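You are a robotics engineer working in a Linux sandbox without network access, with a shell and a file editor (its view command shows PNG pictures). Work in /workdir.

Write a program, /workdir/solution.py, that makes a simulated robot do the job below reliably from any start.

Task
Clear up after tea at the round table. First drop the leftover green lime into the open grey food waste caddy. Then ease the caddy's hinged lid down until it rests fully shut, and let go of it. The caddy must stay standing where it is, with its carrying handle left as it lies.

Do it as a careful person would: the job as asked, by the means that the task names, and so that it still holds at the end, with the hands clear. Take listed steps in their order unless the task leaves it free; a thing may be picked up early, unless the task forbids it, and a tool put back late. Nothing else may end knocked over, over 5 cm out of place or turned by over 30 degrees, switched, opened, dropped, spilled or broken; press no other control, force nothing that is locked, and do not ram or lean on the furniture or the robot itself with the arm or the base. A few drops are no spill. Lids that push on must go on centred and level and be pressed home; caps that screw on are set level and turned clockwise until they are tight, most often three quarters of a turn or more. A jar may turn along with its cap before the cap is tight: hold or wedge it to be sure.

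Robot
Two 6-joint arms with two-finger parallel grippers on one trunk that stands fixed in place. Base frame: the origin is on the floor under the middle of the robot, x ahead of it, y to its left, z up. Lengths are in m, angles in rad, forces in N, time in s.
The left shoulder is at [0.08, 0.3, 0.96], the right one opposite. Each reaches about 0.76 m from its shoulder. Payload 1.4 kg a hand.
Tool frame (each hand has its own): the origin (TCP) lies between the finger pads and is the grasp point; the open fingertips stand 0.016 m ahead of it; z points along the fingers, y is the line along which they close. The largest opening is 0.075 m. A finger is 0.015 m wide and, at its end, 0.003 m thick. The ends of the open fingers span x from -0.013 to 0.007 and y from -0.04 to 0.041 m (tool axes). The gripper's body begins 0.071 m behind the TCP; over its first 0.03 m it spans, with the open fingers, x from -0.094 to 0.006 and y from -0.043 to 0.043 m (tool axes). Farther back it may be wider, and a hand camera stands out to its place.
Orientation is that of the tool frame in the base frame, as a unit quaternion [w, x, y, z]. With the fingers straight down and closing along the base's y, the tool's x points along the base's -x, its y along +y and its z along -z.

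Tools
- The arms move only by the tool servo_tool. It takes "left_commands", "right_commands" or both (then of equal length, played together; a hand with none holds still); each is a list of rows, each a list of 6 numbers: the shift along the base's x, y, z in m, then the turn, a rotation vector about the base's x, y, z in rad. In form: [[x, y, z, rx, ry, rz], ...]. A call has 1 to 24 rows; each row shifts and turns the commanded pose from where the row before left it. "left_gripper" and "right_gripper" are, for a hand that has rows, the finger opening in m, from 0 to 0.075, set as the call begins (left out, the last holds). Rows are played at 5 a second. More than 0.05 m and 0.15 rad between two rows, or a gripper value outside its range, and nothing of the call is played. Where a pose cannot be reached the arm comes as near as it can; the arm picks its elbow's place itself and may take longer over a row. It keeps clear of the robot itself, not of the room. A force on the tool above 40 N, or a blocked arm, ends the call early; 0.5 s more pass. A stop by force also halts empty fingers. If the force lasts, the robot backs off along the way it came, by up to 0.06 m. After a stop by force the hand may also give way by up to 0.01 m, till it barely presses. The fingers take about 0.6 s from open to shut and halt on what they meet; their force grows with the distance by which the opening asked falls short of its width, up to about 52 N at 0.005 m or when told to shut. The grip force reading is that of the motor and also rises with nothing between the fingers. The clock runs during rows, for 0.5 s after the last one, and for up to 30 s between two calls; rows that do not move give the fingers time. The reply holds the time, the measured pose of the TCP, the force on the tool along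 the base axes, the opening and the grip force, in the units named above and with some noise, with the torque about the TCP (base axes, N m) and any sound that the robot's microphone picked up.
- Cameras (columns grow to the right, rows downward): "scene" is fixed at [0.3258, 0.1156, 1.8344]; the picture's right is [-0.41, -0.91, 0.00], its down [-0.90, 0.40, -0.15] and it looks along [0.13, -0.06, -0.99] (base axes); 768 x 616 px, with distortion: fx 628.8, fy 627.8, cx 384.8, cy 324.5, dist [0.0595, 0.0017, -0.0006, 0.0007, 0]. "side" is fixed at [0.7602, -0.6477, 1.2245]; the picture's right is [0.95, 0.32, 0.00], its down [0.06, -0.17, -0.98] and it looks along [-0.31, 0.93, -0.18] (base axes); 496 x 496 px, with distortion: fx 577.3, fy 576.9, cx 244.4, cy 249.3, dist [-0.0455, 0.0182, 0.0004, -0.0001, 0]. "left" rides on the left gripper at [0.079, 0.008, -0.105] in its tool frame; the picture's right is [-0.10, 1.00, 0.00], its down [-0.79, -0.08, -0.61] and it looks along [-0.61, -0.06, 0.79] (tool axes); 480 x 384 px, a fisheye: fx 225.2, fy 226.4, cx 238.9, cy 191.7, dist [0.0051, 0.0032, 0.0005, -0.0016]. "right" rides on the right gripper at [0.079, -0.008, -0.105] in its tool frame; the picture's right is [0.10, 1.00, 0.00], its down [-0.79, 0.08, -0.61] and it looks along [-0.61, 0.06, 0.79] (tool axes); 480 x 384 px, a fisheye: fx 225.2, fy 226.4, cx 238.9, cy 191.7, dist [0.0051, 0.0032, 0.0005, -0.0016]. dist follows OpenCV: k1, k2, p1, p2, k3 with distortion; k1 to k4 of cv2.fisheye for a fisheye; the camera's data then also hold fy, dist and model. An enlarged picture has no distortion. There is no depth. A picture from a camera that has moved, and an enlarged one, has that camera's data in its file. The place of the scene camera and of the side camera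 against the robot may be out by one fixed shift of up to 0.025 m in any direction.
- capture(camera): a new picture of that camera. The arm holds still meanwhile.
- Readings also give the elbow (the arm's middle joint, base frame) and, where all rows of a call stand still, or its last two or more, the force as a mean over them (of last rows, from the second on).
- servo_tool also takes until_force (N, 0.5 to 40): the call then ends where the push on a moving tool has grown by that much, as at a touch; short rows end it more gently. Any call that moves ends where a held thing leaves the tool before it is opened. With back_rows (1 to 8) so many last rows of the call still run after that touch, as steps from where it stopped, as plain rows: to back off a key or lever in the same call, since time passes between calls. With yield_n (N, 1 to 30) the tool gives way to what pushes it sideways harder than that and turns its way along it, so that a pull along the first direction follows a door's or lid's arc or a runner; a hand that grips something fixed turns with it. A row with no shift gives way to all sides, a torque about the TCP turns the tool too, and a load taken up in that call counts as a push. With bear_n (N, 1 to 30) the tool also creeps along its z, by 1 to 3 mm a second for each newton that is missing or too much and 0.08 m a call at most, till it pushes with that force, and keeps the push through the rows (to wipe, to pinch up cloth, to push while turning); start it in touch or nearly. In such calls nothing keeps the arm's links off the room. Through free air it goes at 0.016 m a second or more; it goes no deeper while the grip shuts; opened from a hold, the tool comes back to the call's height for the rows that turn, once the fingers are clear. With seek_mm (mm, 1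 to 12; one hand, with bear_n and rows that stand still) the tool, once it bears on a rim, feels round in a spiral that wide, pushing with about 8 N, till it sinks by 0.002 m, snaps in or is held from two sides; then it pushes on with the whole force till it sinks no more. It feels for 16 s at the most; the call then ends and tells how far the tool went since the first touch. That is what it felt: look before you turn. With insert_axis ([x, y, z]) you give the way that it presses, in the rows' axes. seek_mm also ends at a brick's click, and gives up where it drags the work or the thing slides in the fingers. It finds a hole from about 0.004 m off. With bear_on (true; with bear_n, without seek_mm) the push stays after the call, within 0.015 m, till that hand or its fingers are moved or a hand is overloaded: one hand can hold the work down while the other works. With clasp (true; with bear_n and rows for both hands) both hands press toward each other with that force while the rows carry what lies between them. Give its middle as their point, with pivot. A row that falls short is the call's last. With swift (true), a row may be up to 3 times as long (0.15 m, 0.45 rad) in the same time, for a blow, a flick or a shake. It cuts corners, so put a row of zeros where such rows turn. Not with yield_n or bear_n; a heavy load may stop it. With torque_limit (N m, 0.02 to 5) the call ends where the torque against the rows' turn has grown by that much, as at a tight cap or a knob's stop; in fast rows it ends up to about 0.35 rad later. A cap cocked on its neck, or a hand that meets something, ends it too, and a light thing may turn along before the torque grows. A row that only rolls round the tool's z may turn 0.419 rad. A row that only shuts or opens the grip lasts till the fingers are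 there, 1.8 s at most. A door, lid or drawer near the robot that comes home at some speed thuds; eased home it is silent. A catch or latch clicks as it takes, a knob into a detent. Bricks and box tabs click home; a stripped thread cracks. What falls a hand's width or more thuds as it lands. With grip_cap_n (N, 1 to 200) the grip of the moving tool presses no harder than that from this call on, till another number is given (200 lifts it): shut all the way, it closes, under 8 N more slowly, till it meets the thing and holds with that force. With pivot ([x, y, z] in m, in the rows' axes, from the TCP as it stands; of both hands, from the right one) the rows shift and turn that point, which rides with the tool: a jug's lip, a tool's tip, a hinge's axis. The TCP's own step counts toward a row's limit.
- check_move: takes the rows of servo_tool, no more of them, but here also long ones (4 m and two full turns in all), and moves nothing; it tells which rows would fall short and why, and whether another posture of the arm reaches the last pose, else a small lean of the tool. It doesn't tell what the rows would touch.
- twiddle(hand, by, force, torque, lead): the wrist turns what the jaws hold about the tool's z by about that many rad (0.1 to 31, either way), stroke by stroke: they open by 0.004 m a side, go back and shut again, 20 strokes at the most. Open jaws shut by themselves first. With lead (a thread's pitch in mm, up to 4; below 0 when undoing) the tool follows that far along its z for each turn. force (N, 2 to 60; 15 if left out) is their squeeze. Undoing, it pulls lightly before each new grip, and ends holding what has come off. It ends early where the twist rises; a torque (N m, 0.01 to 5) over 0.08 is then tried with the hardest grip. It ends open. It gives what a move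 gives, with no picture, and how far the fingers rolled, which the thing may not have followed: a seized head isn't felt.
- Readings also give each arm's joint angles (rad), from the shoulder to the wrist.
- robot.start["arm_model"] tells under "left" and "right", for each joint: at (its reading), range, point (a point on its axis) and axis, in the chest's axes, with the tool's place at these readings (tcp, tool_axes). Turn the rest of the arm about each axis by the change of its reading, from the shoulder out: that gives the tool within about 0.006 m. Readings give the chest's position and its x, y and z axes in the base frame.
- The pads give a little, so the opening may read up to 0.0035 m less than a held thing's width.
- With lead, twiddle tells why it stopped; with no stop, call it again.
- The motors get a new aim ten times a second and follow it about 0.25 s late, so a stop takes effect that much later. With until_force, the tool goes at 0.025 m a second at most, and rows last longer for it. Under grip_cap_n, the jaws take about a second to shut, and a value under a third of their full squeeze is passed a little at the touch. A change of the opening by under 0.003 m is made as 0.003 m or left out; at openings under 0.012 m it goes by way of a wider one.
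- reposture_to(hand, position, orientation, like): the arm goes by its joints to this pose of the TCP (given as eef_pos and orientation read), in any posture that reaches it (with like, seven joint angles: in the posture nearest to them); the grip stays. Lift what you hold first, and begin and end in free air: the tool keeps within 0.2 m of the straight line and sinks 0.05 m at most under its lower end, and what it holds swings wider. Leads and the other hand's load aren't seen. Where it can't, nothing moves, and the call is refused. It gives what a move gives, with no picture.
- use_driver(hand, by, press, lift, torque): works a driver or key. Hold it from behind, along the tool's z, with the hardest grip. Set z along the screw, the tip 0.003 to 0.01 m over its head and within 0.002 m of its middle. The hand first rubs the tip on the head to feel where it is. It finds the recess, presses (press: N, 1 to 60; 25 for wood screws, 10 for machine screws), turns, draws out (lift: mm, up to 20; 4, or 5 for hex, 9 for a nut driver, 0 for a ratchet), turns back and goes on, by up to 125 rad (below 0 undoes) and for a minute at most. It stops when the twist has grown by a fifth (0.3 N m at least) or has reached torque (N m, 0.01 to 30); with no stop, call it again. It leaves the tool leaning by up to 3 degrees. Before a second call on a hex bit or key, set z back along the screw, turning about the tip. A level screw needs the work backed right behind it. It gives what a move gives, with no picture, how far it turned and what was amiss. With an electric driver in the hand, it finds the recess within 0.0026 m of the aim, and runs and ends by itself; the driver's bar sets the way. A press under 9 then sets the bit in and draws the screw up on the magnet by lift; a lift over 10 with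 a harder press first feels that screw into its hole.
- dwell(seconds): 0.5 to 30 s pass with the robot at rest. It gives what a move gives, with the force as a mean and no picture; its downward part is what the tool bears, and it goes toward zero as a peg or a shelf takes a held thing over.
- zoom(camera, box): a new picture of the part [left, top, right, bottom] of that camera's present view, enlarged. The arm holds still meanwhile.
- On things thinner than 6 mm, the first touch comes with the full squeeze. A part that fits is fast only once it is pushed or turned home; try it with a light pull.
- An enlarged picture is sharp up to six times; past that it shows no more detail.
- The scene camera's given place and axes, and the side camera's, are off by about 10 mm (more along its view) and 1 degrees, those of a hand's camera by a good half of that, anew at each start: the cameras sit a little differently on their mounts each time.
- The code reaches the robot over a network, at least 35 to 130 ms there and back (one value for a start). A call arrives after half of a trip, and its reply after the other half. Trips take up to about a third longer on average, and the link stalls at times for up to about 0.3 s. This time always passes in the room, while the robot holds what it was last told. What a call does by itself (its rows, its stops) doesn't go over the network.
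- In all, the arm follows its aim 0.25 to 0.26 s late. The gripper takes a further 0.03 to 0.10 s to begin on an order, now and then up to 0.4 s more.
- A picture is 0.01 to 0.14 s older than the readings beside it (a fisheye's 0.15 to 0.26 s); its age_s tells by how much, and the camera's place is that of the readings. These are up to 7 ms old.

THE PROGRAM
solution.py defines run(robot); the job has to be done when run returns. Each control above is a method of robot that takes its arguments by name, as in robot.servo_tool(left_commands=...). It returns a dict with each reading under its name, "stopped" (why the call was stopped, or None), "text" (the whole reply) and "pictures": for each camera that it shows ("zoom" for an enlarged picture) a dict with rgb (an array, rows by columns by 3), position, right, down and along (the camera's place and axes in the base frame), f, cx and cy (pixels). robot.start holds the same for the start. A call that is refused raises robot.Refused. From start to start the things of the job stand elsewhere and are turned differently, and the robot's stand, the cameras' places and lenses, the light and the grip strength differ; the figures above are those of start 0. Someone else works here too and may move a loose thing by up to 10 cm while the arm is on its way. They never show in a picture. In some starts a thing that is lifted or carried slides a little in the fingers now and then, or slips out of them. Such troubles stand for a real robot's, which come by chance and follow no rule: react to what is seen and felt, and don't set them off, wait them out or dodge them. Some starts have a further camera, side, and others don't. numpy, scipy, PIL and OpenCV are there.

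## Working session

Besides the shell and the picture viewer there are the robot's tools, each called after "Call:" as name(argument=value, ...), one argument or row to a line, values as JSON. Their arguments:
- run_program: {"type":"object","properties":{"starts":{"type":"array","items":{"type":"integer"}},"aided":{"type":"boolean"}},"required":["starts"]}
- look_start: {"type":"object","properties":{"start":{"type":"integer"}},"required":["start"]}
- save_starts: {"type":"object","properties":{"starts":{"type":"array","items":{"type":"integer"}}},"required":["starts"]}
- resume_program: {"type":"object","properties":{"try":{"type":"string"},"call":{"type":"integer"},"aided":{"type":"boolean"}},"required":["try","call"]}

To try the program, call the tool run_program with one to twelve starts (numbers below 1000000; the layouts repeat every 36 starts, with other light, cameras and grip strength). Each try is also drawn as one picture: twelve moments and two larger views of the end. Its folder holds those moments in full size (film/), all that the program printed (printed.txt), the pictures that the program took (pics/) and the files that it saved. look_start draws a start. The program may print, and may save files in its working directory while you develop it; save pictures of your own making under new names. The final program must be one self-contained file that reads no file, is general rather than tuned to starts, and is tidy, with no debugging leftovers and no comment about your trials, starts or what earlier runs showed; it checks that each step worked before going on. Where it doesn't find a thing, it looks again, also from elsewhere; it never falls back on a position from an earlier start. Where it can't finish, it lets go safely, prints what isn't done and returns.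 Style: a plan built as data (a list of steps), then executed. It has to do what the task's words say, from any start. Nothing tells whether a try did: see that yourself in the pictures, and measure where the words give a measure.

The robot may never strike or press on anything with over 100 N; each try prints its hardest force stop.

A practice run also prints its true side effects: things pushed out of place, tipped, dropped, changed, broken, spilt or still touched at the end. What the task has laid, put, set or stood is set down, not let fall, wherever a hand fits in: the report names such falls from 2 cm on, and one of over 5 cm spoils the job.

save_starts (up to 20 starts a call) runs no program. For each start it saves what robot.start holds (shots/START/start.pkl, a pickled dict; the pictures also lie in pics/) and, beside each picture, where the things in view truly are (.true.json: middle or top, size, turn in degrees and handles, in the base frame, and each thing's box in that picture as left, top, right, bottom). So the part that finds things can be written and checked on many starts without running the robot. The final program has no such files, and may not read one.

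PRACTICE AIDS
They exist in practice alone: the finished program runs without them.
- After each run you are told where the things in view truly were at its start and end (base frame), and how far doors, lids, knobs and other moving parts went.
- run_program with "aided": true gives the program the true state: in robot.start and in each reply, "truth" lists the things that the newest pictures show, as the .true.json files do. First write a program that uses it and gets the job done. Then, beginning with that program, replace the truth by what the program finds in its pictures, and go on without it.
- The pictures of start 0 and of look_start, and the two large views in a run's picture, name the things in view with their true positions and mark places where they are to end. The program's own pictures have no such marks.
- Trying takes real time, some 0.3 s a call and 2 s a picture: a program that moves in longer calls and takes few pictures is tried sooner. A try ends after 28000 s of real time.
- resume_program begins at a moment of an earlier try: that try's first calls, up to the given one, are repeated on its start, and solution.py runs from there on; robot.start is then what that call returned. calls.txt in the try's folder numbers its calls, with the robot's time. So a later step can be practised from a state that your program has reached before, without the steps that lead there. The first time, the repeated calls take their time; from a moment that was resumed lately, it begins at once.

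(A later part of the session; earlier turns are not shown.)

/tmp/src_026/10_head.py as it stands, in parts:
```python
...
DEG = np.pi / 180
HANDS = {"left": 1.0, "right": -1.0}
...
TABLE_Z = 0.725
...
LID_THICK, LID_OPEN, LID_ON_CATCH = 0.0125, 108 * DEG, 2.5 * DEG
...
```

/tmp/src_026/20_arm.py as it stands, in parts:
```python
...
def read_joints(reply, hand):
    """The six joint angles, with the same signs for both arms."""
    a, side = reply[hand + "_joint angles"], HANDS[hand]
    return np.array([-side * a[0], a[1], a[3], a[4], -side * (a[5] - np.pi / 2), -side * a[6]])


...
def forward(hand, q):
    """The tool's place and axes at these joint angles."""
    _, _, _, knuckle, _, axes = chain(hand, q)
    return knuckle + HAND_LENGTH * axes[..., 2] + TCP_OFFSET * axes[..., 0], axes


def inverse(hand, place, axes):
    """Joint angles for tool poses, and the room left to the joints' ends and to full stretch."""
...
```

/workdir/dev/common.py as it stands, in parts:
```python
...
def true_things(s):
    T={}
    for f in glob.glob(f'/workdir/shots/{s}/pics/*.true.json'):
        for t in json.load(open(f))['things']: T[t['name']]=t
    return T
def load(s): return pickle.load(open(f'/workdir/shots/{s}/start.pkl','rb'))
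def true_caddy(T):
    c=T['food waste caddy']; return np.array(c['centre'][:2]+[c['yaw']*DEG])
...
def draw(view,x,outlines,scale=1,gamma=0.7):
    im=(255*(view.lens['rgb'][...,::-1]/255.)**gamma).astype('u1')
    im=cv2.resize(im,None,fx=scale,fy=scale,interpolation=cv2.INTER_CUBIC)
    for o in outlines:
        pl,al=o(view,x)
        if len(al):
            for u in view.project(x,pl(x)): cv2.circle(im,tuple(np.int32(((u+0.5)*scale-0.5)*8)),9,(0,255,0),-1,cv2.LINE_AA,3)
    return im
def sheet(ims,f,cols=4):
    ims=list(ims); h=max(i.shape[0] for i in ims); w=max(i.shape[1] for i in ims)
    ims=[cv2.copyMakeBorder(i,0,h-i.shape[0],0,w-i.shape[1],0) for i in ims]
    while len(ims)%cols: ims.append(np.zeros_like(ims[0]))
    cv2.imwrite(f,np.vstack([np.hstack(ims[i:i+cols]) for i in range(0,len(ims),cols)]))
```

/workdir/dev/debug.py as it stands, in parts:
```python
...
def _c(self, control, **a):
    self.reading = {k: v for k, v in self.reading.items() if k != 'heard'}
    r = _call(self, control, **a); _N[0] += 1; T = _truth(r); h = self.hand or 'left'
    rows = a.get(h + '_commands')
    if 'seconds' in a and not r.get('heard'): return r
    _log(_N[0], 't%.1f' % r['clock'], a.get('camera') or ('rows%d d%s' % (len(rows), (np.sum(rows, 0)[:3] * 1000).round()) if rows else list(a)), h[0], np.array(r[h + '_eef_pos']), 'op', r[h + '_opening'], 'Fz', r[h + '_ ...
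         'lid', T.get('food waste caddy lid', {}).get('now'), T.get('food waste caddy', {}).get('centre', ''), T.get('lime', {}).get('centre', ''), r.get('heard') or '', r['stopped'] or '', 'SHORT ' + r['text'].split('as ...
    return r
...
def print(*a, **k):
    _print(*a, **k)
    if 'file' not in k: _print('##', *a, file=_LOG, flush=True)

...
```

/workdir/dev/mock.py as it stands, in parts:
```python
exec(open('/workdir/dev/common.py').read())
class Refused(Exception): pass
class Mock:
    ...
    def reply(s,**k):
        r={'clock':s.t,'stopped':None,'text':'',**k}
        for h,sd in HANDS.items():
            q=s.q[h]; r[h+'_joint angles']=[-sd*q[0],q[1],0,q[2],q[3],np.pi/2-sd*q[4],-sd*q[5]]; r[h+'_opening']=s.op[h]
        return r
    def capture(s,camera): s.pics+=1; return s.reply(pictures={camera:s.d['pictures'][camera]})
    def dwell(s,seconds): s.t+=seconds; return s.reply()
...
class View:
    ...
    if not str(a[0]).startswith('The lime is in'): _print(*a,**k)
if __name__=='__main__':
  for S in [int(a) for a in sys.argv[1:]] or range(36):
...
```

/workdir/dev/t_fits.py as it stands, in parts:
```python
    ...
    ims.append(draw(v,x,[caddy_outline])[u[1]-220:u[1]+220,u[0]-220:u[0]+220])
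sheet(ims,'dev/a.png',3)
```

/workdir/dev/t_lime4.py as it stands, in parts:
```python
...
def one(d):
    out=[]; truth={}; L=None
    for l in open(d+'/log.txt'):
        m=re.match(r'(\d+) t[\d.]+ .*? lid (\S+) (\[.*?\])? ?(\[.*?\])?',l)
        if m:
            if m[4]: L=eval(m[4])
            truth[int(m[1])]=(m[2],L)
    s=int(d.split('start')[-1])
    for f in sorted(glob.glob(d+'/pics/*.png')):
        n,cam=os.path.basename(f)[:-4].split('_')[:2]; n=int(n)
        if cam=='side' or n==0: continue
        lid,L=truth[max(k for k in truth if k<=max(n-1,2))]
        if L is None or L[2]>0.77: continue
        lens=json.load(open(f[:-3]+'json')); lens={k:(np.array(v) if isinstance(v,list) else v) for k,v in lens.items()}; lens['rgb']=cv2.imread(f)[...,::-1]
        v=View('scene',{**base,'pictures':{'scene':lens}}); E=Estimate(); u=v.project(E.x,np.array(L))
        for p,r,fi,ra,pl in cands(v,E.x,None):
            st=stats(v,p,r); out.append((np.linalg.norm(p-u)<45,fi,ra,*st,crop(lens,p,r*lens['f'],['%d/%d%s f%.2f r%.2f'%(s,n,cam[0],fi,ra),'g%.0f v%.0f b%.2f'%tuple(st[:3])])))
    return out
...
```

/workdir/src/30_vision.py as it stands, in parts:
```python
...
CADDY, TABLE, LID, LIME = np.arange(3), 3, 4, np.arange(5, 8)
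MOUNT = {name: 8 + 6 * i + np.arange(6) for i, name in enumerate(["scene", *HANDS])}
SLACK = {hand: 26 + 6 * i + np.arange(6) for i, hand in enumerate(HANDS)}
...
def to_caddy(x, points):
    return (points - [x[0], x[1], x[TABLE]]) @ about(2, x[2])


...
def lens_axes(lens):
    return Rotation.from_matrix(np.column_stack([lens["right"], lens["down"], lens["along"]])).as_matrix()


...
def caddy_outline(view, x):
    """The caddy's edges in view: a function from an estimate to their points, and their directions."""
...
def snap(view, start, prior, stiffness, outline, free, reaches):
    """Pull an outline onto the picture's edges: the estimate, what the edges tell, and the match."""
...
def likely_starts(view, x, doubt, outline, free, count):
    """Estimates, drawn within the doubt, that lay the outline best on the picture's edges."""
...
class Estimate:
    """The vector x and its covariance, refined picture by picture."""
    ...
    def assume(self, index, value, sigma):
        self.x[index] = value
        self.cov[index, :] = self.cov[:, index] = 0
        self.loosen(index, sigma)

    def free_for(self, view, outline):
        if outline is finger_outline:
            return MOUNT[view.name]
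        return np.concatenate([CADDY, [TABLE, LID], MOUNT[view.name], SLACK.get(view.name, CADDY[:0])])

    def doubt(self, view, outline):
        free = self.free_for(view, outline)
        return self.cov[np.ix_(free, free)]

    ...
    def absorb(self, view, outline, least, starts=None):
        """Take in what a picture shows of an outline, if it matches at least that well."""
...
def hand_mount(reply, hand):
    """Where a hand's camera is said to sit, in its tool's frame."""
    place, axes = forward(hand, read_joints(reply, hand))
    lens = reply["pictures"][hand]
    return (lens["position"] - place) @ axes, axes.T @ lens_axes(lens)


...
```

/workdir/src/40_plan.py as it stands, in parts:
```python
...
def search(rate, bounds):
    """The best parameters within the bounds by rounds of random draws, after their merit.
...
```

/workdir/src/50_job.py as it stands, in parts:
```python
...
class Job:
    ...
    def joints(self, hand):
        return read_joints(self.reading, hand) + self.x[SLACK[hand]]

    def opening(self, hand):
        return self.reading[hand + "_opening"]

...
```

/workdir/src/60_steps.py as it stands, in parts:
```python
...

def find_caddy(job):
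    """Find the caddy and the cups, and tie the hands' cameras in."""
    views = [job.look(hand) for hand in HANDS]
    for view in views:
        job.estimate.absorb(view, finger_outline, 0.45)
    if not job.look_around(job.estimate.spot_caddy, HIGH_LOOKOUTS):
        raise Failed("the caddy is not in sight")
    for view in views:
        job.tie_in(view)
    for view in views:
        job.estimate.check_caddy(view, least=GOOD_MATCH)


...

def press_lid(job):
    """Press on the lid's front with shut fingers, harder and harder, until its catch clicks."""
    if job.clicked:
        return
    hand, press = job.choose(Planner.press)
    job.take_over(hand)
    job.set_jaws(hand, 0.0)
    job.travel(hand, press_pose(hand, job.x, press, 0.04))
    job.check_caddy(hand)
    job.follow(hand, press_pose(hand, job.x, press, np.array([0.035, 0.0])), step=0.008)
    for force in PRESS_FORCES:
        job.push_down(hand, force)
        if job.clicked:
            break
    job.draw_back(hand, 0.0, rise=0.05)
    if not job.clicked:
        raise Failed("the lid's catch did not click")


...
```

View /workdir/runs/029_start37/film.png

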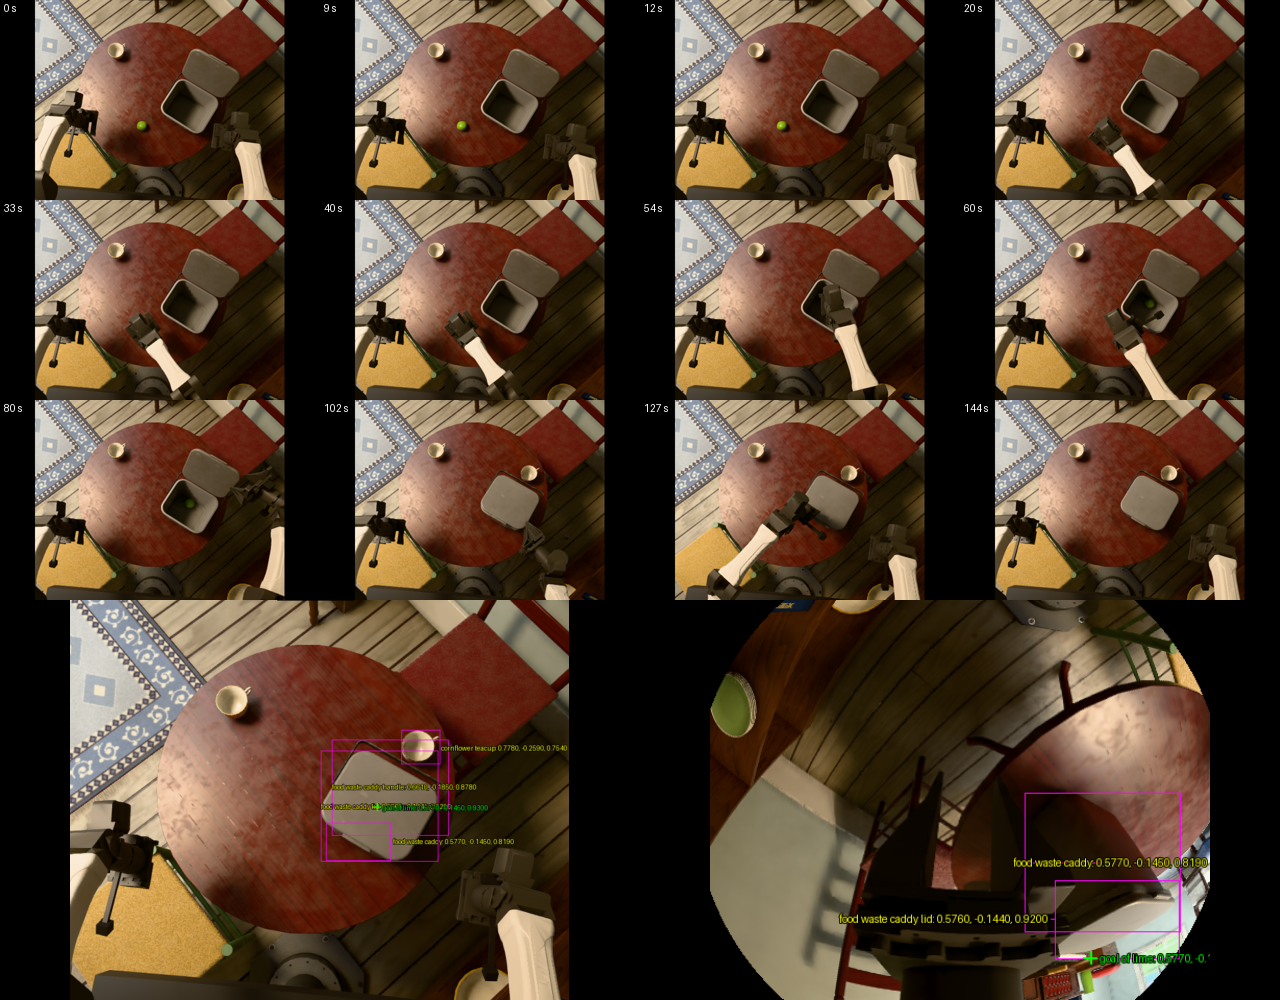

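```bash
cd /workdir; cat > dev/chk.py <<'EOF'
exec(open('/workdir/dev/common.py').read())
import re
def checks(run):
    out=[]; log=open(run+'/log.txt').read()
    for f in sorted(glob.glob(run+'/chk_*.pkl')):
        d=pickle.load(open(f,'rb')); d['n']=int(f.split('chk_')[1][:3])
        r={'pictures':{d['name']:d['lens']}}
        for h,sd in HANDS.items():
            q=d['joints'][h]; r[h+'_joint angles']=[-sd*q[0],q[1],0,q[2],q[3],np.pi/2-sd*q[4],-sd*q[5]]; r[h+'_opening']=d['opening'][h]
        d['view']=View(d['name'],r,d['mount'])
        m=re.search(r'\n%d t.*? lid (\S+) (\[.*?\])?'%d['n'],log); d['lid']=float(m[1])*DEG if m[1]!='None' else None; d['caddy']=eval(m[2]) if m[2] else None
        out.append(d)
    return out
if __name__=='__main__':
    ims=[]
    for run in sys.argv[1:]:
        for d in checks('runs/'+run):
            if d['name']=='left' and d['step']=='find_caddy' or d['step']=='press_lid': continue
            print(run,d['n'],d['step'][:5],d['name'],d['ok'],'q',(d['joints'][d['name']]/DEG).round(),'slack',(d['x'][SLACK[d['name']]]/DEG).round(1))
            ims.append(cv2.putText(draw(d['view'],d['x'],[caddy_outline],1,0.6),'%s %d %s'%(run[9:],d['n'],d['ok']),(5,25),0,0.8,(255,255,0),2))
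    sheet(ims,'dev/a.png',4)
EOF
python dev/chk.py 029_start37 029_start17
```

```text
029_start37 9 find_ right True q [ -8.  20. 104.  57.   0.  -8.] slack [-0.2 -0.8 -0.9 -1.1 -1.5  0.7]
029_start37 16 pick_ right True q [ 41.  43.  88.  23.  -7. -14.] slack [ 0.2 -0.3 -0.8 -1.4 -2.   1.3]
029_start37 26 pick_ right True q [42. 50. 72. 37.  1. -4.] slack [-0.2  0.8  0.2 -1.4 -3.6  2.5]
029_start37 31 pick_ right True q [43. 54. 70. 32.  3. -6.] slack [-0.4  0.8  0.3 -1.5 -3.8  2.4]
029_start37 47 take_ right True q [-20.  32.  55.  47. -56. -38.] slack [ 0.  -0.9  0.9 -0.9 -3.5  3. ]
029_start37 52 take_ right True q [-17.  38.  55.  40. -55. -35.] slack [ 0.1 -1.9  1.3 -0.3 -2.9  2.6]
029_start37 59 ease_ right False q [ -7.   7. 114.  -7. -52. -58.] slack [ 0.1 -1.9  1.3 -0.3 -2.9  2.6]
029_start37 62 ease_ right True q [ -2.  -1. 140. -27. -46. -81.] slack [ 0.2 -3.3  4.2 -2.8 -3.4  4. ]
029_start37 65 ease_ right False q [  1.   8. 147. -43. -40. -94.] slack [ 0.2 -3.3  4.2 -2.8 -3.4  4. ]
029_start17 9 find_ right True q [ -9.  19. 104.  57.   1.  -9.] slack [ 1.  -0.5 -0.1  0.3 -0.7 -2.1]
029_start17 16 pick_ right True q [43. 40. 90. 22.  3.  8.] slack [ 0.4 -1.1  0.2  1.4  0.8 -4.2]
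029_start17 21 pick_ right True q [44. 50. 81. 20.  2.  9.] slack [ 0.5 -0.6 -0.1  1.4  1.  -3.9]
029_start17 35 take_ right True q [46. 20. 53. 70. 28. 17.] slack [ 0.9 -0.2  0.3  0.4  0.9 -3.9]
029_start17 38 take_ right True q [43. 21. 57. 63. 27. 15.] slack [ 0.9 -0.1  0.3  0.2  0.8 -4. ]
029_start17 44 ease_ right True q [  4.   8.  92.  29. -29.  21.] slack [-0.   0.2 -0.3 -0.3  0.7 -4.8]
029_start17 47 ease_ right False q [-11.  19. 107.  -1. -56.  40.] slack [-0.   0.2 -0.3 -0.3  0.7 -4.8]
029_start17 50 ease_ right True q [-15.  29. 114. -30. -64.  61.] slack [-0.7 -0.  -0.7 -0.6  0.3 -5. ]
```

View /workdir/dev/a.png

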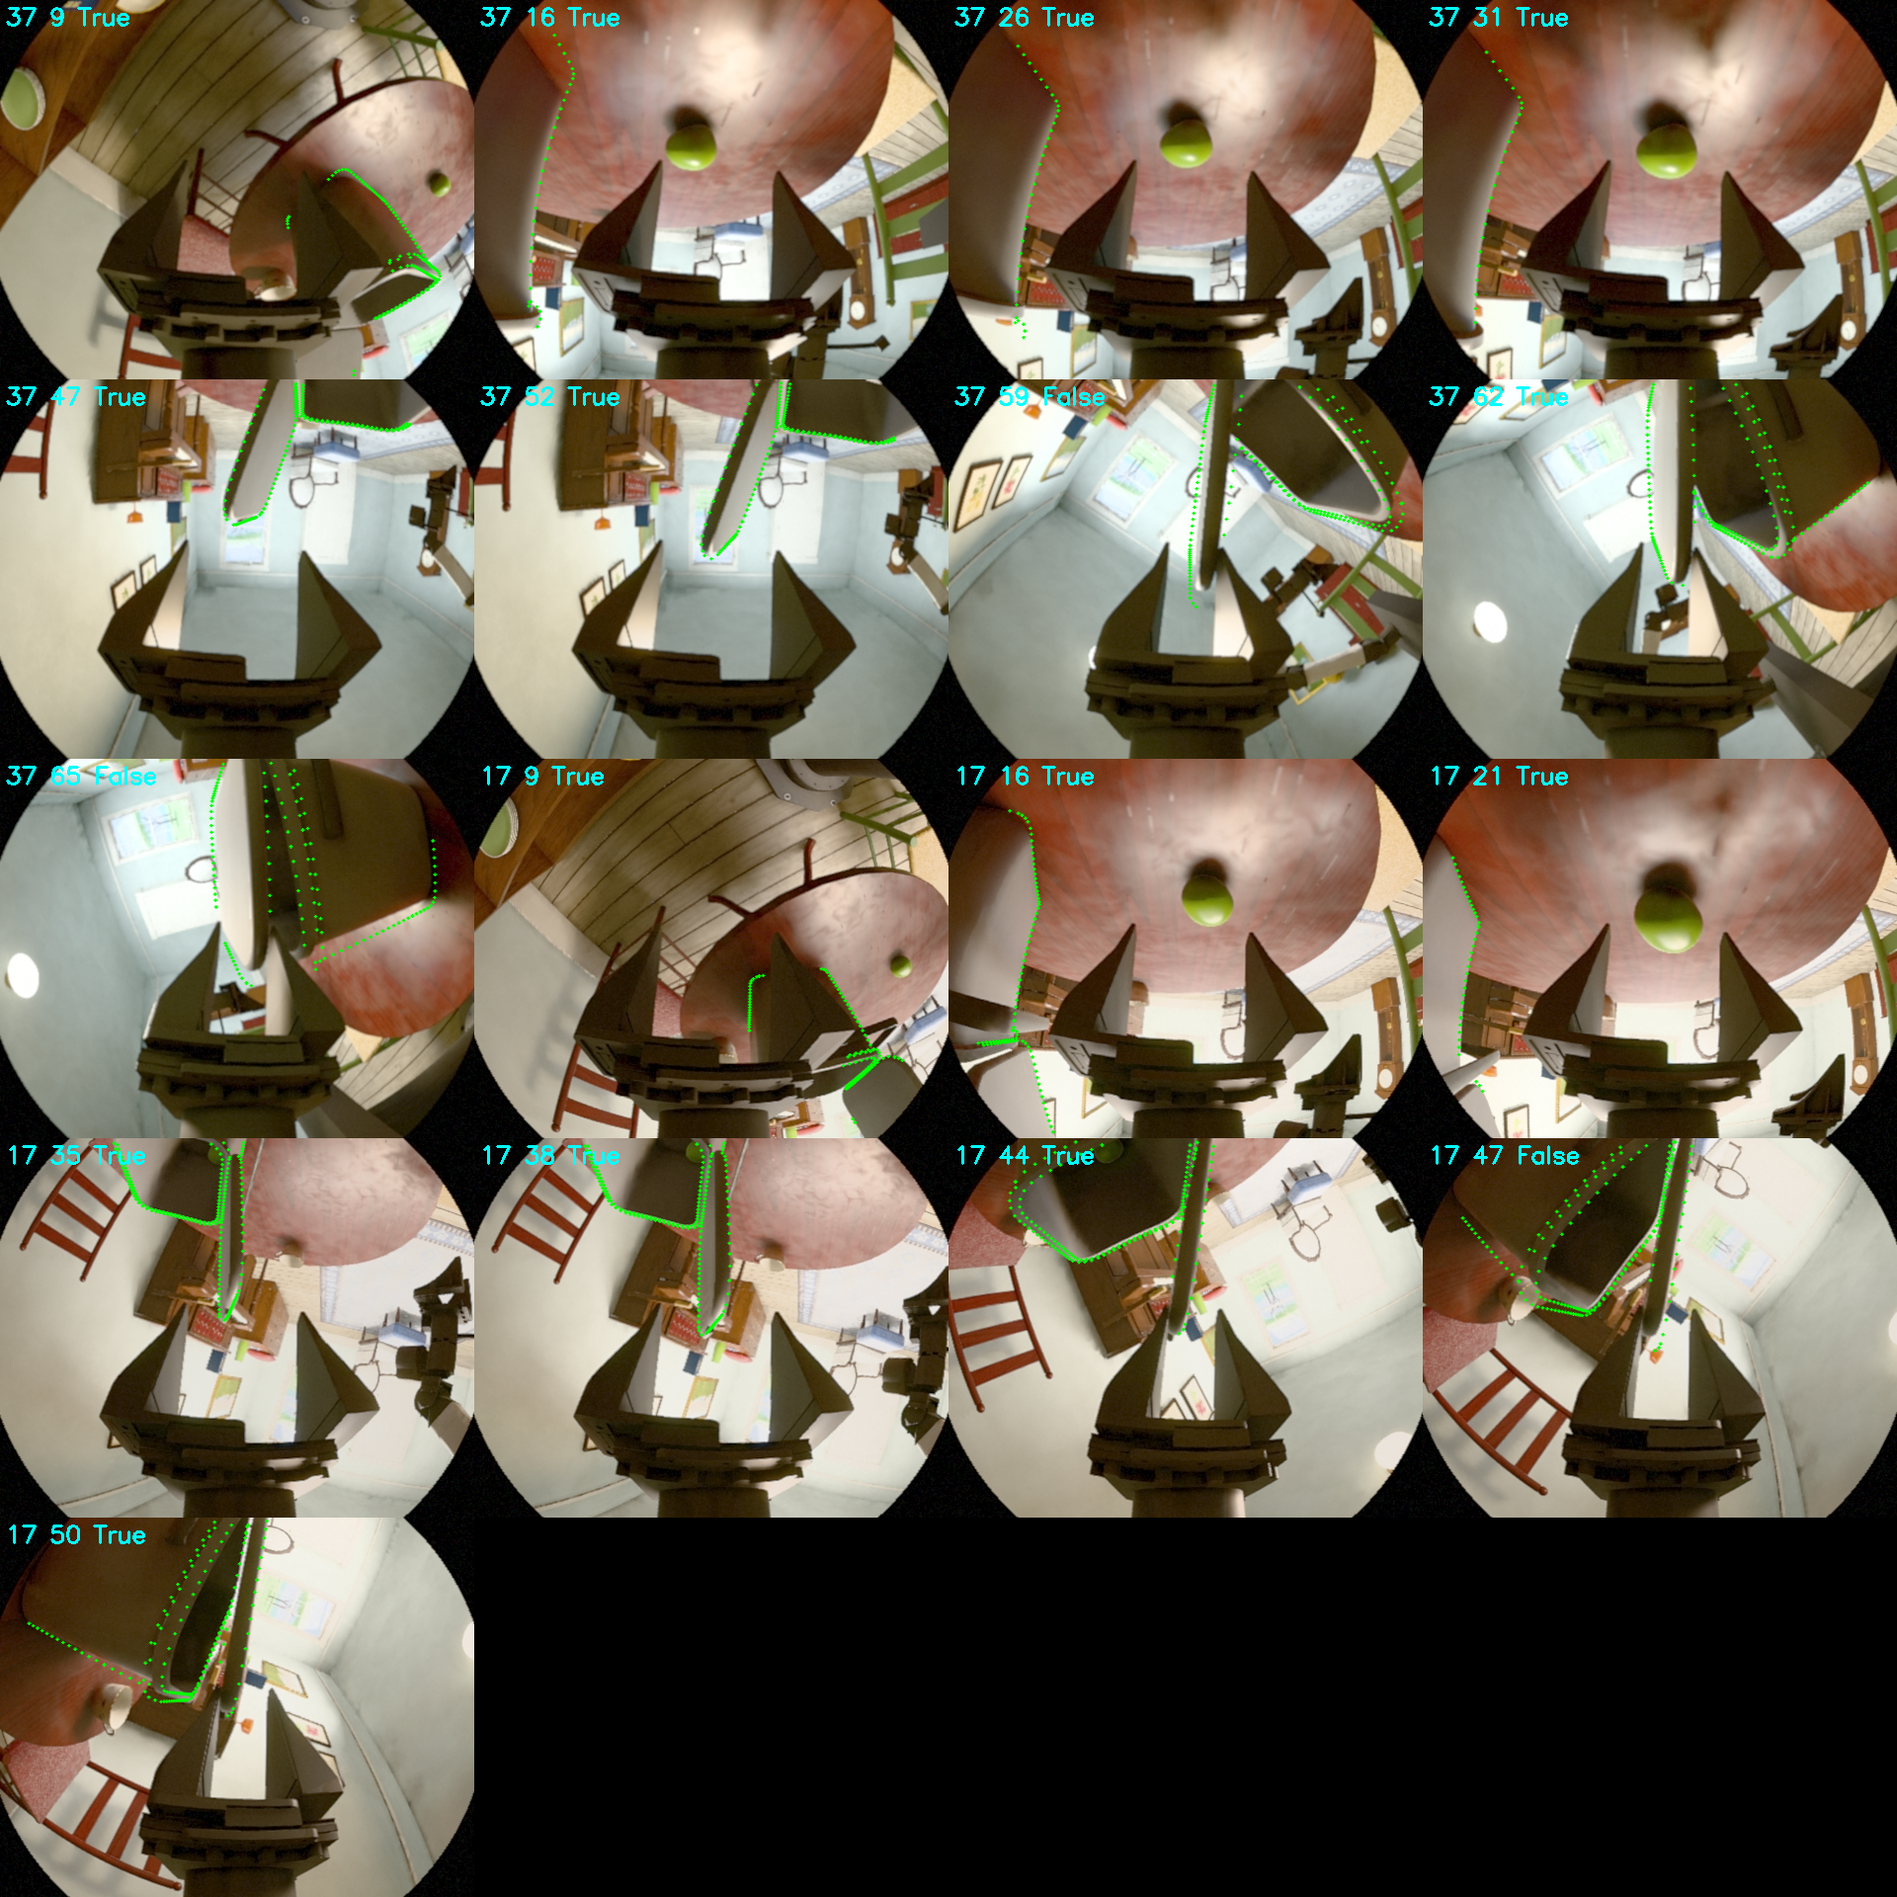

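```bash
cd /workdir; cat > dev/refit.py <<'EOF'
exec(open('/workdir/dev/chk.py').read().split("if __name__")[0])
cv2.setNumThreads(1)
def run_truth(run):
    s=int(run.split('start')[1]); return true_caddy(true_things(s%36))
for run in sys.argv[1:]:
    D=checks('runs/'+run); tc=run_truth(run); res=[]
    for d in D:
        v=d['view']; h=d['name']; first=[e for e in D if e['name']==h][0]
        E=Estimate(); E.absorb(first['view'],finger_outline,0.45)
        E.assume(CADDY,[*(d['caddy'][:2] if d['caddy'] else tc[:2]),tc[2]],[0.0005,0.0005,0.4*DEG]); E.assume(TABLE,TABLE_Z,0.0005)
        E.assume(LID,d['lid'] if d['lid'] is not None else d['x0'][LID],0.3*DEG)
        E.cov[np.ix_(MOUNT[h],MOUNT[h])]*=1e-3
        E.assume(SLACK[h],E.x[SLACK[h]],np.array([1,1.2,1.5,2,2,2.5])*DEG)
        free=E.free_for(v,caddy_outline); doubt=E.doubt(v,caddy_outline); K=np.linalg.inv(doubt); fits=[]
        centres=[E.x.copy()]
        for e in (d,D[-1] if D[-1]['name']==h else d):
            y=E.x.copy(); y[SLACK[h]]=e['x'][SLACK[h]]; centres.append(y)
        def merit(f): c=(f[0]-E.x)[free]; return f[2]-0.001*c@K@c
        for rnd in range(3):
            for c in centres:
                for st in [c]+likely_starts(v,c,doubt*(1,0.3,0.08)[rnd],caddy_outline,free,8): fits.append(snap(v,st,E.x,K,caddy_outline,free,(4,3,2)))
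            centres=[max(fits,key=merit)[0]]
        x,told,m=snap(v,centres[0],E.x,K,caddy_outline,free,(3,2,2)); C=np.linalg.inv(K+told); sd=np.sqrt(np.diag(C))[-6:]
        tcp=lambda y:to_caddy(y,forward(h,v.joints[h]+y[SLACK[h]])[0])
        print(run[9:],d['n'],d['step'][:4],h[0],'q',(v.joints[h]/DEG).round(),'%.2f n%d'%(m,len(caddy_outline(v,x)[1])),(x[SLACK[h]]/DEG).round(1),'sd',(sd/DEG).round(1),'err',((tcp(d['x'])-tcp(x))*1000).round(),flush=True)
        res.append(dict(n=d['n'],name=h,x=x,C=C,m=m))
    pickle.dump(res,open('runs/'+run+'/refit.pkl','wb'))
EOF
export OMP_NUM_THREADS=1 OPENBLAS_NUM_THREADS=1
(timeout 550 python dev/refit.py 029_start37 029_start12 029_start53 029_start60 > /tmp/t0.txt &  timeout 550 python dev/refit.py 029_start17 029_start67 029_start84 029_start109 > /tmp/t1.txt; wait); cat /tmp/t0.txt /tmp/t1.txt | sed 's/\. / /g; s/\.\]/]/g; s/  */ /g' | grep -v "^12 \|^60 \|^84 "
```

```text
37 9 find l q [ 8 19 104 56 0 8] 0.68 n100 [ 0.4 0.8 0.7 1.4 1.4 -3.2] sd [0.8 0.9 1.2 1.4 0.6 1 ] err [ 1 13 1]
37 9 find r q [ -8 20 104 57 0 -8] 0.59 n122 [-0.4 -0.5 -1.2 -1.6 -1.5 2.7] sd [0.7 0.8 0.9 0.8 0.6 1.2] err [ 3 18 1]
37 16 pick r q [ 41 43 88 23 -7 -14] 0.51 n33 [-0.2 -0.5 0.1 0.3 -1.5 2.9] sd [0.4 0.6 1.1 1.5 1.1 1.5] err [-9 15 5]
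37 26 pick r q [42 50 72 37 1 -4] 0.72 n41 [-0.2 -1.6 -0.1 1.1 -2.4 5.6] sd [0.3 0.6 1.2 1.2 1.1 1.3] err [ 1 14 -20]
37 31 pick r q [43 54 70 32 3 -6] 0.31 n27 [ 0.1 0.6 0.8 0.9 -0.5 0.7] sd [0.5 1 1.2 1.7 1.4 1.8] err [-8 12 3]
37 47 take r q [-20 32 55 47 -56 -38] 0.68 n141 [-1.3 -0.3 -1.1 -0.1 -3.5 2.3] sd [0.4 0.6 1.1 1 0.6 0.5] err [-12 8 -7]
37 52 take r q [-17 38 55 40 -55 -35] 0.73 n137 [-0.8 0.1 -1 -0.6 -3.5 2.9] sd [0.3 0.6 1.1 1 0.5 0.4] err [-7 3 2]
37 59 ease r q [ -7 7 114 -7 -52 -58] 0.49 n165 [-1.1 -1.8 -0.4 0.7 -1.9 4.1] sd [0.3 0.6 0.7 0.9 0.8 0.6] err [-10 3 -8]
37 62 ease r q [ -2 -1 140 -27 -46 -81] 0.37 n167 [-1.1 -2.4 1 0.6 -3.5 3.8] sd [0.5 0.5 0.7 1 1 0.9] err [-0 -2 -3]
37 65 ease r q [ 1 8 147 -43 -40 -94] 0.36 n125 [-0.2 -2.5 1.4 0.4 -3 3.4] sd [0.7 0.4 0.7 1.2 1.2 0.7] err [-2 9 0]
37 73 pres l q [-36 42 58 39 6 -96] 0.52 n136 [ 1 0.5 0.7 2.3 0.1 -2 ] sd [0.4 0.4 0.9 0.8 0.9 0.6] err [-3 4 2]
53 9 find l q [ 9 19 104 56 0 9] 0.72 n65 [-0 0.2 0 -0.4 -0.8 -1 ] sd [0.7 1 1.2 1.4 0.6 1.1] err [-5 -2 3]
53 9 find r q [ -8 19 104 56 1 -8] 0.71 n117 [ 1.3 -0.2 0.1 0.2 -1.1 -3.9] sd [0.6 0.6 0.9 0.8 0.5 1.1] err [-0 1 2]
53 16 pick l q [-30 30 102 26 1 0] 0.78 n29 [ 0.3 -0.1 -0.2 -0.1 -0.9 -0.4] sd [0.7 1 1.1 1.7 1.2 1.7] err [-3 -2 0]
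53 21 pick l q [-30 37 102 20 1 -0] 0.00 n22 [0 0.3 0.4 0.7 0 0 ] sd [1 1.2 1.5 2 2 2.5] err [ 5 -5 8]
53 37 take r q [49 21 53 71 37 16] 0.63 n178 [ 1.3 0.2 -0.1 0.1 0.8 -4.7] sd [0.3 0.7 1.1 0.9 0.5 0.6] err [-0 1 2]
53 40 take r q [46 21 60 61 33 13] 0.62 n171 [ 1.1 0.8 0.2 -1.1 0.8 -5.3] sd [0.3 0.7 1.1 0.9 0.5 0.5] err [-5 1 6]
53 46 ease r q [ 5 6 96 24 -25 20] 0.64 n182 [ 0.2 -0.6 0 0 -0.1 -5.1] sd [0.4 0.4 0.7 0.7 0.7 0.5] err [-0 3 1]
53 49 ease r q [-10 17 112 -8 -52 43] 0.62 n196 [-0.1 -0.8 0.5 -0 -0.7 -5.8] sd [0.2 0.5 0.6 0.8 0.6 0.6] err [0 2 1]
53 52 ease r q [-14 29 119 -39 -60 66] 0.62 n217 [-0.2 0.1 0.5 -2.3 -1.6 -5.5] sd [0.2 0.6 0.8 0.9 0.6 0.6] err [-1 1 1]
53 59 pres r q [ 3 38 60 52 -3 99] 0.70 n45 [ 0.2 -0.2 -0 0.8 0.1 -4.5] sd [0.6 0.6 1.1 0.9 1.2 1.1] err [-0 0 0]
17 9 find l q [ 8 19 104 57 -0 8] 0.60 n74 [-0.1 0.1 -0.1 -0.4 -0.7 -0.4] sd [0.8 1 1.2 1.5 0.6 1.1] err [-7 6 1]
17 9 find r q [ -9 19 104 57 1 -9] 0.72 n116 [ 1.1 -0.3 0.1 -0.1 -1.4 -3.2] sd [0.6 0.6 0.9 0.8 0.5 1.1] err [1 4 2]
17 16 pick r q [43 40 90 22 3 8] 0.75 n86 [-0.1 0.6 -0.3 -0.5 -0 -6.3] sd [0.3 0.6 1 1.1 0.8 0.6] err [-5 7 10]
17 21 pick r q [44 50 81 20 2 9] 0.83 n38 [ 0.6 -0.5 -0.6 0.7 0.2 -4.1] sd [0.7 0.9 1.2 1.5 1 1.2] err [-2 2 -1]
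17 35 take r q [46 20 53 70 28 17] 0.61 n177 [ 1.4 0.5 -0.1 -0.7 0.9 -4.2] sd [0.3 0.8 1.1 0.9 0.6 0.5] err [-0 2 2]
17 38 take r q [43 21 57 63 27 15] 0.59 n171 [ 1.4 0.3 -0.3 -0.6 0.7 -4.4] sd [0.3 0.7 1.1 0.8 0.5 0.5] err [ 2 1 -0]
17 44 ease r q [ 4 8 92 29 -29 21] 0.54 n161 [-0.1 -0.3 -0.5 -0.3 -0.1 -2.1] sd [0.3 0.5 0.8 0.7 0.6 0.8] err [ 2 6 -6]
17 47 ease r q [-11 19 107 -1 -56 40] 0.56 n195 [-0.4 -0.4 0.6 -1.4 -1.8 -5.6] sd [0.2 0.5 0.7 1 0.5 0.7] err [ 5 12 -2]
17 50 ease r q [-15 29 114 -30 -64 61] 0.67 n196 [-0.6 0.1 0.2 -1.7 -2.4 -4.5] sd [0.2 0.5 0.8 1.1 0.6 0.7] err [6 7 2]
17 57 pres r q [ 3 39 60 56 -8 106] 0.26 n46 [ 0.1 -0.2 0.2 1 -0.4 -0.4] sd [0.7 0.6 1.1 1 1.4 2 ] err [ 4 -2 1]
67 9 find l q [ 8 19 104 58 0 8] 0.72 n106 [ 0.3 -0.2 -0.5 -0.7 -0.3 -2.1] sd [0.8 0.8 1.1 1.2 0.6 1.1] err [ 4 -1 1]
67 9 find r q [ -8 19 104 56 0 -9] 0.67 n137 [-0.7 -0.1 0 0.7 -1.2 1.8] sd [0.6 0.7 0.9 0.6 0.4 1.1] err [ 5 -3 1]
67 16 pick r q [59 52 70 60 41 93] 0.62 n42 [-0.5 0.4 0.6 0.9 0.7 0.7] sd [0.6 0.8 1.1 1.1 1.2 1.2] err [-0 0 6]
67 21 pick r q [56 55 74 50 41 90] 0.53 n30 [-0.3 0.2 0.5 0.8 0.3 0.5] sd [0.7 0.8 1.1 1.3 1.4 1.2] err [3 0 5]
67 33 take l q [-8 13 85 28 41 9] 0.53 n172 [-0 -0.9 -0.5 -0 -0.6 -2.1] sd [0.4 0.7 1.1 1.1 0.7 0.6] err [ 8 -2 -2]
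67 36 take l q [-10 17 84 22 39 7] 0.54 n152 [-0.3 -1 -0.5 0.1 -0.7 -2.1] sd [0.4 0.7 1.1 1.1 0.7 0.6] err [ 8 -2 -3]
67 42 ease l q [-42 9 107 -4 -6 33] 0.57 n176 [-0.9 -1.9 1.3 -1 -1 -3.5] sd [0.4 0.3 0.6 0.8 0.9 0.4] err [ 1 1 -1]
67 45 ease l q [-55 20 117 -31 -24 59] 0.65 n172 [-1.4 -1.5 1.8 -2 -1.6 -3.3] sd [0.3 0.4 0.5 0.6 0.9 0.3] err [-0 1 1]
67 48 ease l q [-59 30 120 -48 -29 74] 0.65 n129 [-1.5 -0.7 1.8 -3.1 -1.4 -2.9] sd [0.4 0.5 0.7 0.7 1.1 0.3] err [-1 2 1]
67 55 pres l q [-50 47 49 45 -2 94] 0.68 n43 [-0.5 -0.7 -0.1 0.7 1 -2.3] sd [0.5 0.6 1.1 0.9 1.2 0.9] err [-1 -3 -1]
109 9 find l q [ 9 19 104 57 -0 9] 0.66 n69 [ 0.5 0.6 0.6 1.2 1.3 -2.6] sd [0.9 1 1.2 1.6 0.6 1.1] err [ 4 7 -1]
109 9 find r q [ -8 20 103 57 0 -8] 0.65 n121 [-0.3 -0.6 -0.9 -1.8 -1.6 2.5] sd [0.7 0.8 0.9 0.9 0.6 1.2] err [10 10 1]
109 16 pick l q [-29 33 96 31 -2 -2] 0.78 n76 [ 0.6 0.4 0.5 1.2 0.2 -2.4] sd [0.6 0.5 1.1 1.2 0.8 1.3] err [0 2 0]
109 21 pick l q [-31 41 94 24 -2 -1] 0.84 n56 [ 0.6 0.6 0.4 1.2 0.3 -3.1] sd [0.5 0.5 1.1 1.4 1 1.3] err [-2 2 2]
109 33 take r q [-22 26 95 -18 -63 8] 0.68 n56 [-0.9 -0.5 -1 0.3 -4.5 1.6] sd [0.5 0.7 1.2 1.7 0.5 1.2] err [-1 4 1]
109 36 take r q [-18 30 90 -19 -56 8] 0.64 n52 [-1.1 -0.8 -0.9 0.4 -4.5 2 ] sd [0.4 0.7 1.2 1.6 0.5 1.2] err [-1 3 -0]
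109 42 ease r q [-10 16 123 -52 -62 -26] 0.74 n102 [ 0.3 -1.3 -0.7 1.3 -3.4 1.8] sd [0.5 0.7 0.8 1.4 0.7 0.8] err [11 5 -2]
109 45 ease r q [ -6 12 139 -51 -62 -65] 0.56 n137 [-2.4 -2.8 2.1 -1.1 -5 3.2] sd [0.3 0.6 0.7 1.1 1 0.7] err [-2 4 -1]
109 48 ease r q [ -4 15 144 -53 -58 -87] 0.53 n136 [-1 -2.7 2.3 -0.6 -4.5 2.8] sd [0.5 0.5 0.7 1.3 1 0.8] err [7 5 2]
109 55 pres r q [ 26 27 74 57 -1 -102] 0.80 n48 [-0.1 -0.3 -0.3 0.5 -1.5 2 ] sd [0.5 0.6 1.1 0.9 1 0.9] err [ 6 0 -0]
```

```bash
cd /workdir; cat runs/022_start67/pics/000_left.json; echo; cat runs/022_start67/pics/0[1-2]*_right.json | head -c 600; echo; head -12 runs/022_start67/calls.txt | cut -c1-200; grep -c . runs/015_start*/log.txt | head -3; sed -n 1,12p runs/015_start0/log.txt 2>/dev/null | cut -c1-150; ls -d runs/01[3-9]_* runs/02*_start* | sed 's/runs.//' | tr '\n' ' '
```

```text
{"position": [0.3171, 0.3049, 0.9918], "right": [0.1088, 0.994, -0.0067], "down": [0.7919, -0.0826, 0.605], "along": [0.6008, -0.0712, -0.7962], "f": 225.2, "cx": 238.9, "cy": 191.7, "fy": 226.4, "dist": [0.0051, 0.0032, 0.0005, -0.0016], "model": "fisheye", "age_s": 0.175}
{"position": [0.2505, 0.1176, 0.8432], "right": [0.5171, 0.8518, -0.083], "down": [0.2022, -0.0274, 0.979], "along": [0.8316, -0.523, -0.1864], "f": 225.2, "cx": 238.9, "cy": 191.7, "fy": 226.4, "dist": [0.0051, 0.0032, 0.0005, -0.0016], "model": "fisheye", "age_s": 0.222}{"position": [0.2726, 0.1127, 0.8067], "right": [0.5032, 0.8623, -0.0571], "down": [0.1927, -0.0475, 0.9801], "along": [0.8424, -0.5041, -0.1901], "f": 225.2, "cx": 238.9, "cy": 191.7, "fy": 226.4, "dist": [0.0051, 0.0032, 0.0005, -0.0016], "model": "fisheye", "age_s": 0.241}
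1 1.1 s dwell
2 1.2 s capture
3 2.3 s dwell
4 2.4 s capture
5 2.9 s capture
6 4.5 s capture
7 4.7 s capture
8 5.3 s capture
9 5.9 s capture
10 6.1 s capture
11 12.9 s servo_tool
12 14.1 s dwell
runs/015_start10/log.txt:171
runs/015_start11/log.txt:128
runs/015_start15/log.txt:132
013_start6 014_start6 015_start10 015_start11 015_start15 015_start5 015_start6 015_start7 016_start10 017_start6 018_start10 019_start10 020_start10 021_start12 021_start13 021_start14 021_start17 021_start18 021_start19 021_start20 021_start21 021_start46 021_start8 022_start58 022_start59 022_start60 022_start61 022_start62 022_start63 022_start66 022_start67 022_start68 022_start70 023_start16 023_start52 023_start88 024_start16 025_start124 025_start160 025_start52 025_start88 026_start100 026_start101 026_start105 026_start107 026_start196 026_start72 026_start73 026_start74 026_start75 026_start76 028_start101 028_start111 028_start232 028_start37 028_start48 028_start53 028_start75 028_start83 028_start94 028_start98 029_start109 029_start12 029_start17 029_start37 029_start53 029_start60 029_start67 029_start84 
```

```bash
cd /workdir; cat > dev/dataset.py <<'EOF'
exec(open('/workdir/dev/common.py').read())
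import re
def mkview(name,lens,joints,opening,mount):
    r={'pictures':{name:lens}}
    for h,sd in HANDS.items():
        q=joints[h]; r[h+'_joint angles']=[-sd*q[0],q[1],0,q[2],q[3],np.pi/2-sd*q[4],-sd*q[5]]; r[h+'_opening']=opening[h]
    return View(name,r,mount)
def pictures(run):
    """all captures of a run, in order, with joints, truth and step"""
    s=int(run.split('start')[1]); d0=load(s%36); tc=true_caddy(true_things(s%36)); mounts={h:hand_mount(d0,h) for h in HANDS}
    files=[f for f in sorted(glob.glob('/workdir/runs/%s/pics/[0-9]*.json'%run)) if not os.path.basename(f).startswith('000') and 'true' not in f]
    out=[]; step=''; joints={h:read_joints(d0,h) for h in HANDS}; opening={h:0.075 for h in HANDS}; caddy=tc[:2]; lid=LID_OPEN
    for l in open('/workdir/runs/%s/log.txt'%run):
        if l.startswith('## step'): step=l.split()[-1]
        m=re.match(r'(\d+) t[\d.]+ (.*?) ([lr]) \[(.*?)\] op (\S+) Fz \S+ lid (\S+) (\[.*?\])? ?(\[.*?\])?',l)
        if not m: continue
        opening['left' if m[3]=='l' else 'right']=float(m[5])
        if m[2] not in ('left','right','scene'): continue
        f=files.pop(0); assert f.endswith(m[2]+'.json'),(f,l)
        if m[6]!='None': lid=float(m[6])*DEG
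        if m[7] and abs(eval(m[7])[2]-0.819)<0.003: caddy=eval(m[7])[:2]
        lens={k:(np.array(v) if isinstance(v,list) else v) for k,v in json.load(open(f)).items()}; h=m[2]
        if h in HANDS:
            axes=lens_axes(lens)@mounts[h][1].T; joints[h]=inverse(h,lens['position']-axes@mounts[h][0],axes)[0]
        out.append(dict(n=int(m[1]),name=h,step=step,file=f[:-4]+'png',lens=lens,joints=dict(joints),opening=dict(opening),mount=mounts.get(h),lid=lid,caddy=np.r_[caddy,tc[2]]))
    return out
def view_of(p):
    return mkview(p['name'],{**p['lens'],'rgb':cv2.imread(p['file'])[...,::-1].copy()},p['joints'],p['opening'],p['mount'])
RUNS=[os.path.basename(r) for r in sorted(glob.glob('/workdir/runs/0*_start*')) if (int(os.path.basename(r)[:3]) in (15,21,22,25,28,29) or os.path.basename(r) in ('026_start74','026_start76','026_start105','026_start100'))]
EOF
cat > dev/refit2.py <<'EOF'
exec(open('/workdir/dev/dataset.py').read())
cv2.setNumThreads(1)
for run in RUNS[int(sys.argv[1])::2]:
    if os.path.exists('runs/'+run+'/refit2.pkl'): continue
    t=time.time(); P=[p for p in pictures(run) if p['name'] in HANDS]; res=[]; base=Estimate(); last={}
    for h in HANDS: base.absorb(view_of([p for p in P if p['name']==h][0]),finger_outline,0.45)
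    for p in P:
        v=view_of(p); h=p['name']; E=copy.deepcopy(base)
        E.assume(CADDY,p['caddy'],[0.0005,0.0005,0.4*DEG]); E.assume(TABLE,TABLE_Z,0.0005); E.assume(LID,p['lid'],0.3*DEG)
        E.cov[np.ix_(MOUNT[h],MOUNT[h])]*=1e-3
        E.assume(SLACK[h],E.x[SLACK[h]],np.array([1,1.2,1.5,2,2,2.5])*DEG)
        free=E.free_for(v,caddy_outline); doubt=E.doubt(v,caddy_outline); K=np.linalg.inv(doubt); fits=[]
        if len(caddy_outline(v,E.x)[1])<45: continue
        centres=[E.x.copy()]
        if h in last: centres.append(E.x.copy()); centres[-1][SLACK[h]]=last[h]
        def merit(f): c=(f[0]-E.x)[free]; return f[2]-0.001*c@K@c
        for rnd in range(3):
            for c in centres:
                for st in [c]+likely_starts(v,c,doubt*(0.8,0.3,0.08)[rnd],caddy_outline,free,7): fits.append(snap(v,st,E.x,K,caddy_outline,free,(4,3,2)))
            centres=[max(fits,key=merit)[0]]
        x,told,m=snap(v,centres[0],E.x,K,caddy_outline,free,(3,2,2))
        if m>0.55: last[h]=x[SLACK[h]]
        res.append(dict(n=p['n'],name=h,step=p['step'],q=p['joints'][h],x=x,told=told,g=K@(x-E.x)[free],free=free,m=m,count=len(caddy_outline(v,x)[1]),lid=p['lid'],caddy=p['caddy']))
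    pickle.dump((base.x,base.cov,res),open('runs/'+run+'/refit2.pkl','wb'))
    print(run,' '.join('%s%.0f'%(r['name'][0],100*r['m']) for r in res),'%.0fs'%(time.time()-t),flush=True)
EOF
python - <<'EOF'
exec(open('/workdir/dev/dataset.py').read())
for s in (3,75,39,0,1): print(s,hand_mount(load(s),'left')[0],load(s)['pictures']['left']['f'])
print(len(RUNS))
exec(open('/workdir/dev/chk.py').read().split("if __name__")[0])
C={(d['n'],d['name']):d for d in checks('runs/029_start109')}
print([np.abs(p['joints'][p['name']]-C[p['n'],p['name']]['joints'][p['name']]).max().round(4) for p in pictures('029_start109') if (p['n'],p['name']) in C])
for r in RUNS: pictures(r)
EOF
export OMP_NUM_THREADS=1 OPENBLAS_NUM_THREADS=1
(timeout 1500 python dev/refit2.py 0 > /tmp/t0.txt 2>&1 &  timeout 1500 python dev/refit2.py 1 > /tmp/t1.txt 2>&1; wait); cat /tmp/t0.txt /tmp/t1.txt | sort | cut -c1-100
```

```text
3 [ 0.077  0.008 -0.105] 225.2
75 [ 0.08   0.009 -0.105] 225.2
39 [ 0.078  0.009 -0.106] 225.2
0 [ 0.08   0.007 -0.105] 225.2
1 [ 0.081  0.009 -0.106] 225.2
52
[np.float64(0.0052), np.float64(0.0065), np.float64(0.0034), np.float64(0.0062), np.float64(0.0062), np.float64(0.0045)]
                                 ~~~~~~~~^^^^^
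                                 ~~~~~~~~^^^^^
    t=time.time(); P=[p for p in pictures(run) if p['name'] in HANDS]; res=[]; base=Estimate(); last
    t=time.time(); P=[p for p in pictures(run) if p['name'] in HANDS]; res=[]; base=Estimate(); last
  File "/workdir/dev/refit2.py", line 5, in <module>
  File "/workdir/dev/refit2.py", line 5, in <module>
  File "<string>", line 19, in pictures
  File "<string>", line 19, in pictures
015_start10 l48 r71 l76 l82 l79 l83 l64 l49 l54 r60 r68 14s
015_start11 l55 r63 l82 l70 l71 l62 l63 l57 10s
015_start15 l76 r63 l78 l62 l63 l62 l73 l64 10s
015_start5 l63 r76 l75 l64 l71 l72 l66 l66 l74 l65 12s
015_start6 l61 r64 l64 l69 l60 l69 l69 8s
015_start7 l67 r76 l72 l64 l65 l66 l69 l64 9s
021_start12 l77 r66 r67 r74 r76 r72 l85 l86 l68 l61 l74 l52 14s
021_start13 l60 r73 r65 r66 r69 r68 r62 r88 9s
021_start14 l49 r78 l69 l63 l74 l65 l61 l68 10s
021_start17 l53 r67 r65 r72 r68 r62 r74 r66 r59 r63 r63 r51 14s
021_start18 l61 r56 l67 l80 l78 l74 l71 l69 l89 10s
021_start19 l73 r67 l62 l61 l65 l67 l68 8s
021_start20 l80 r73 r50 r80 r77 r78 r61 r66 9s
021_start21 l64 r63 l54 l57 l68 6s
021_start46 l48 r74 l64 l69 l67 l62 l56 l52 l45 r65 12s
021_start8 l68 r59 l72 l75 l48 l35 l71 l71 l68 l72 11s
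022_start58 l80 r73 l62 l59 r87 r77 r57 r46 r48 r85 12s
022_start59 l68 r67 l61 l61 l61 l59 l56 l66 l67 11s
022_start60 l58 r67 l64 l57 l57 l59 l61 l69 l56 10s
022_start61 l57 r66 r68 r59 l52 l73 r65 r72 r74 r63 r63 12s
022_start62 l55 r48 l61 r78 r77 r66 r66 r72 9s
022_start63 l72 r64 r47 r62 l79 l77 l64 l65 l68 r72 12s
022_start66 l46 r61 l51 l74 l62 l61 l71 l68 l61 l87 12s
022_start67 l73 r69 l63 l59 l55 l60 l67 r81 9s
022_start68 l81 r60 r58 r50 r65 r60 r65 r61 9s
022_start70 l59 r66 l71 l67 l63 l73 l70 l68 l86 10s
AssertionError: ('/workdir/runs/025_start124/pics/026_left.json', '28 t34.9 scene l [0.591 0.138 0.8
AssertionError: ('/workdir/runs/025_start160/pics/026_left.json', '28 t34.2 scene l [0.592 0.133 0.8
Traceback (most recent call last):
Traceback (most recent call last):Traceback (most recent call last):
  File "<stdin>", line 7, in <module>
  File "<string>", line 19, in pictures
AssertionError: ('/workdir/runs/025_start124/pics/026_left.json', '28 t34.9 scene l [0.591 0.138 0.819] op 0.0643 Fz -2.8 lid 108.0 [0.489, -0.06, 0.819] [0.65, 0.084, 0.744]   \n')
```

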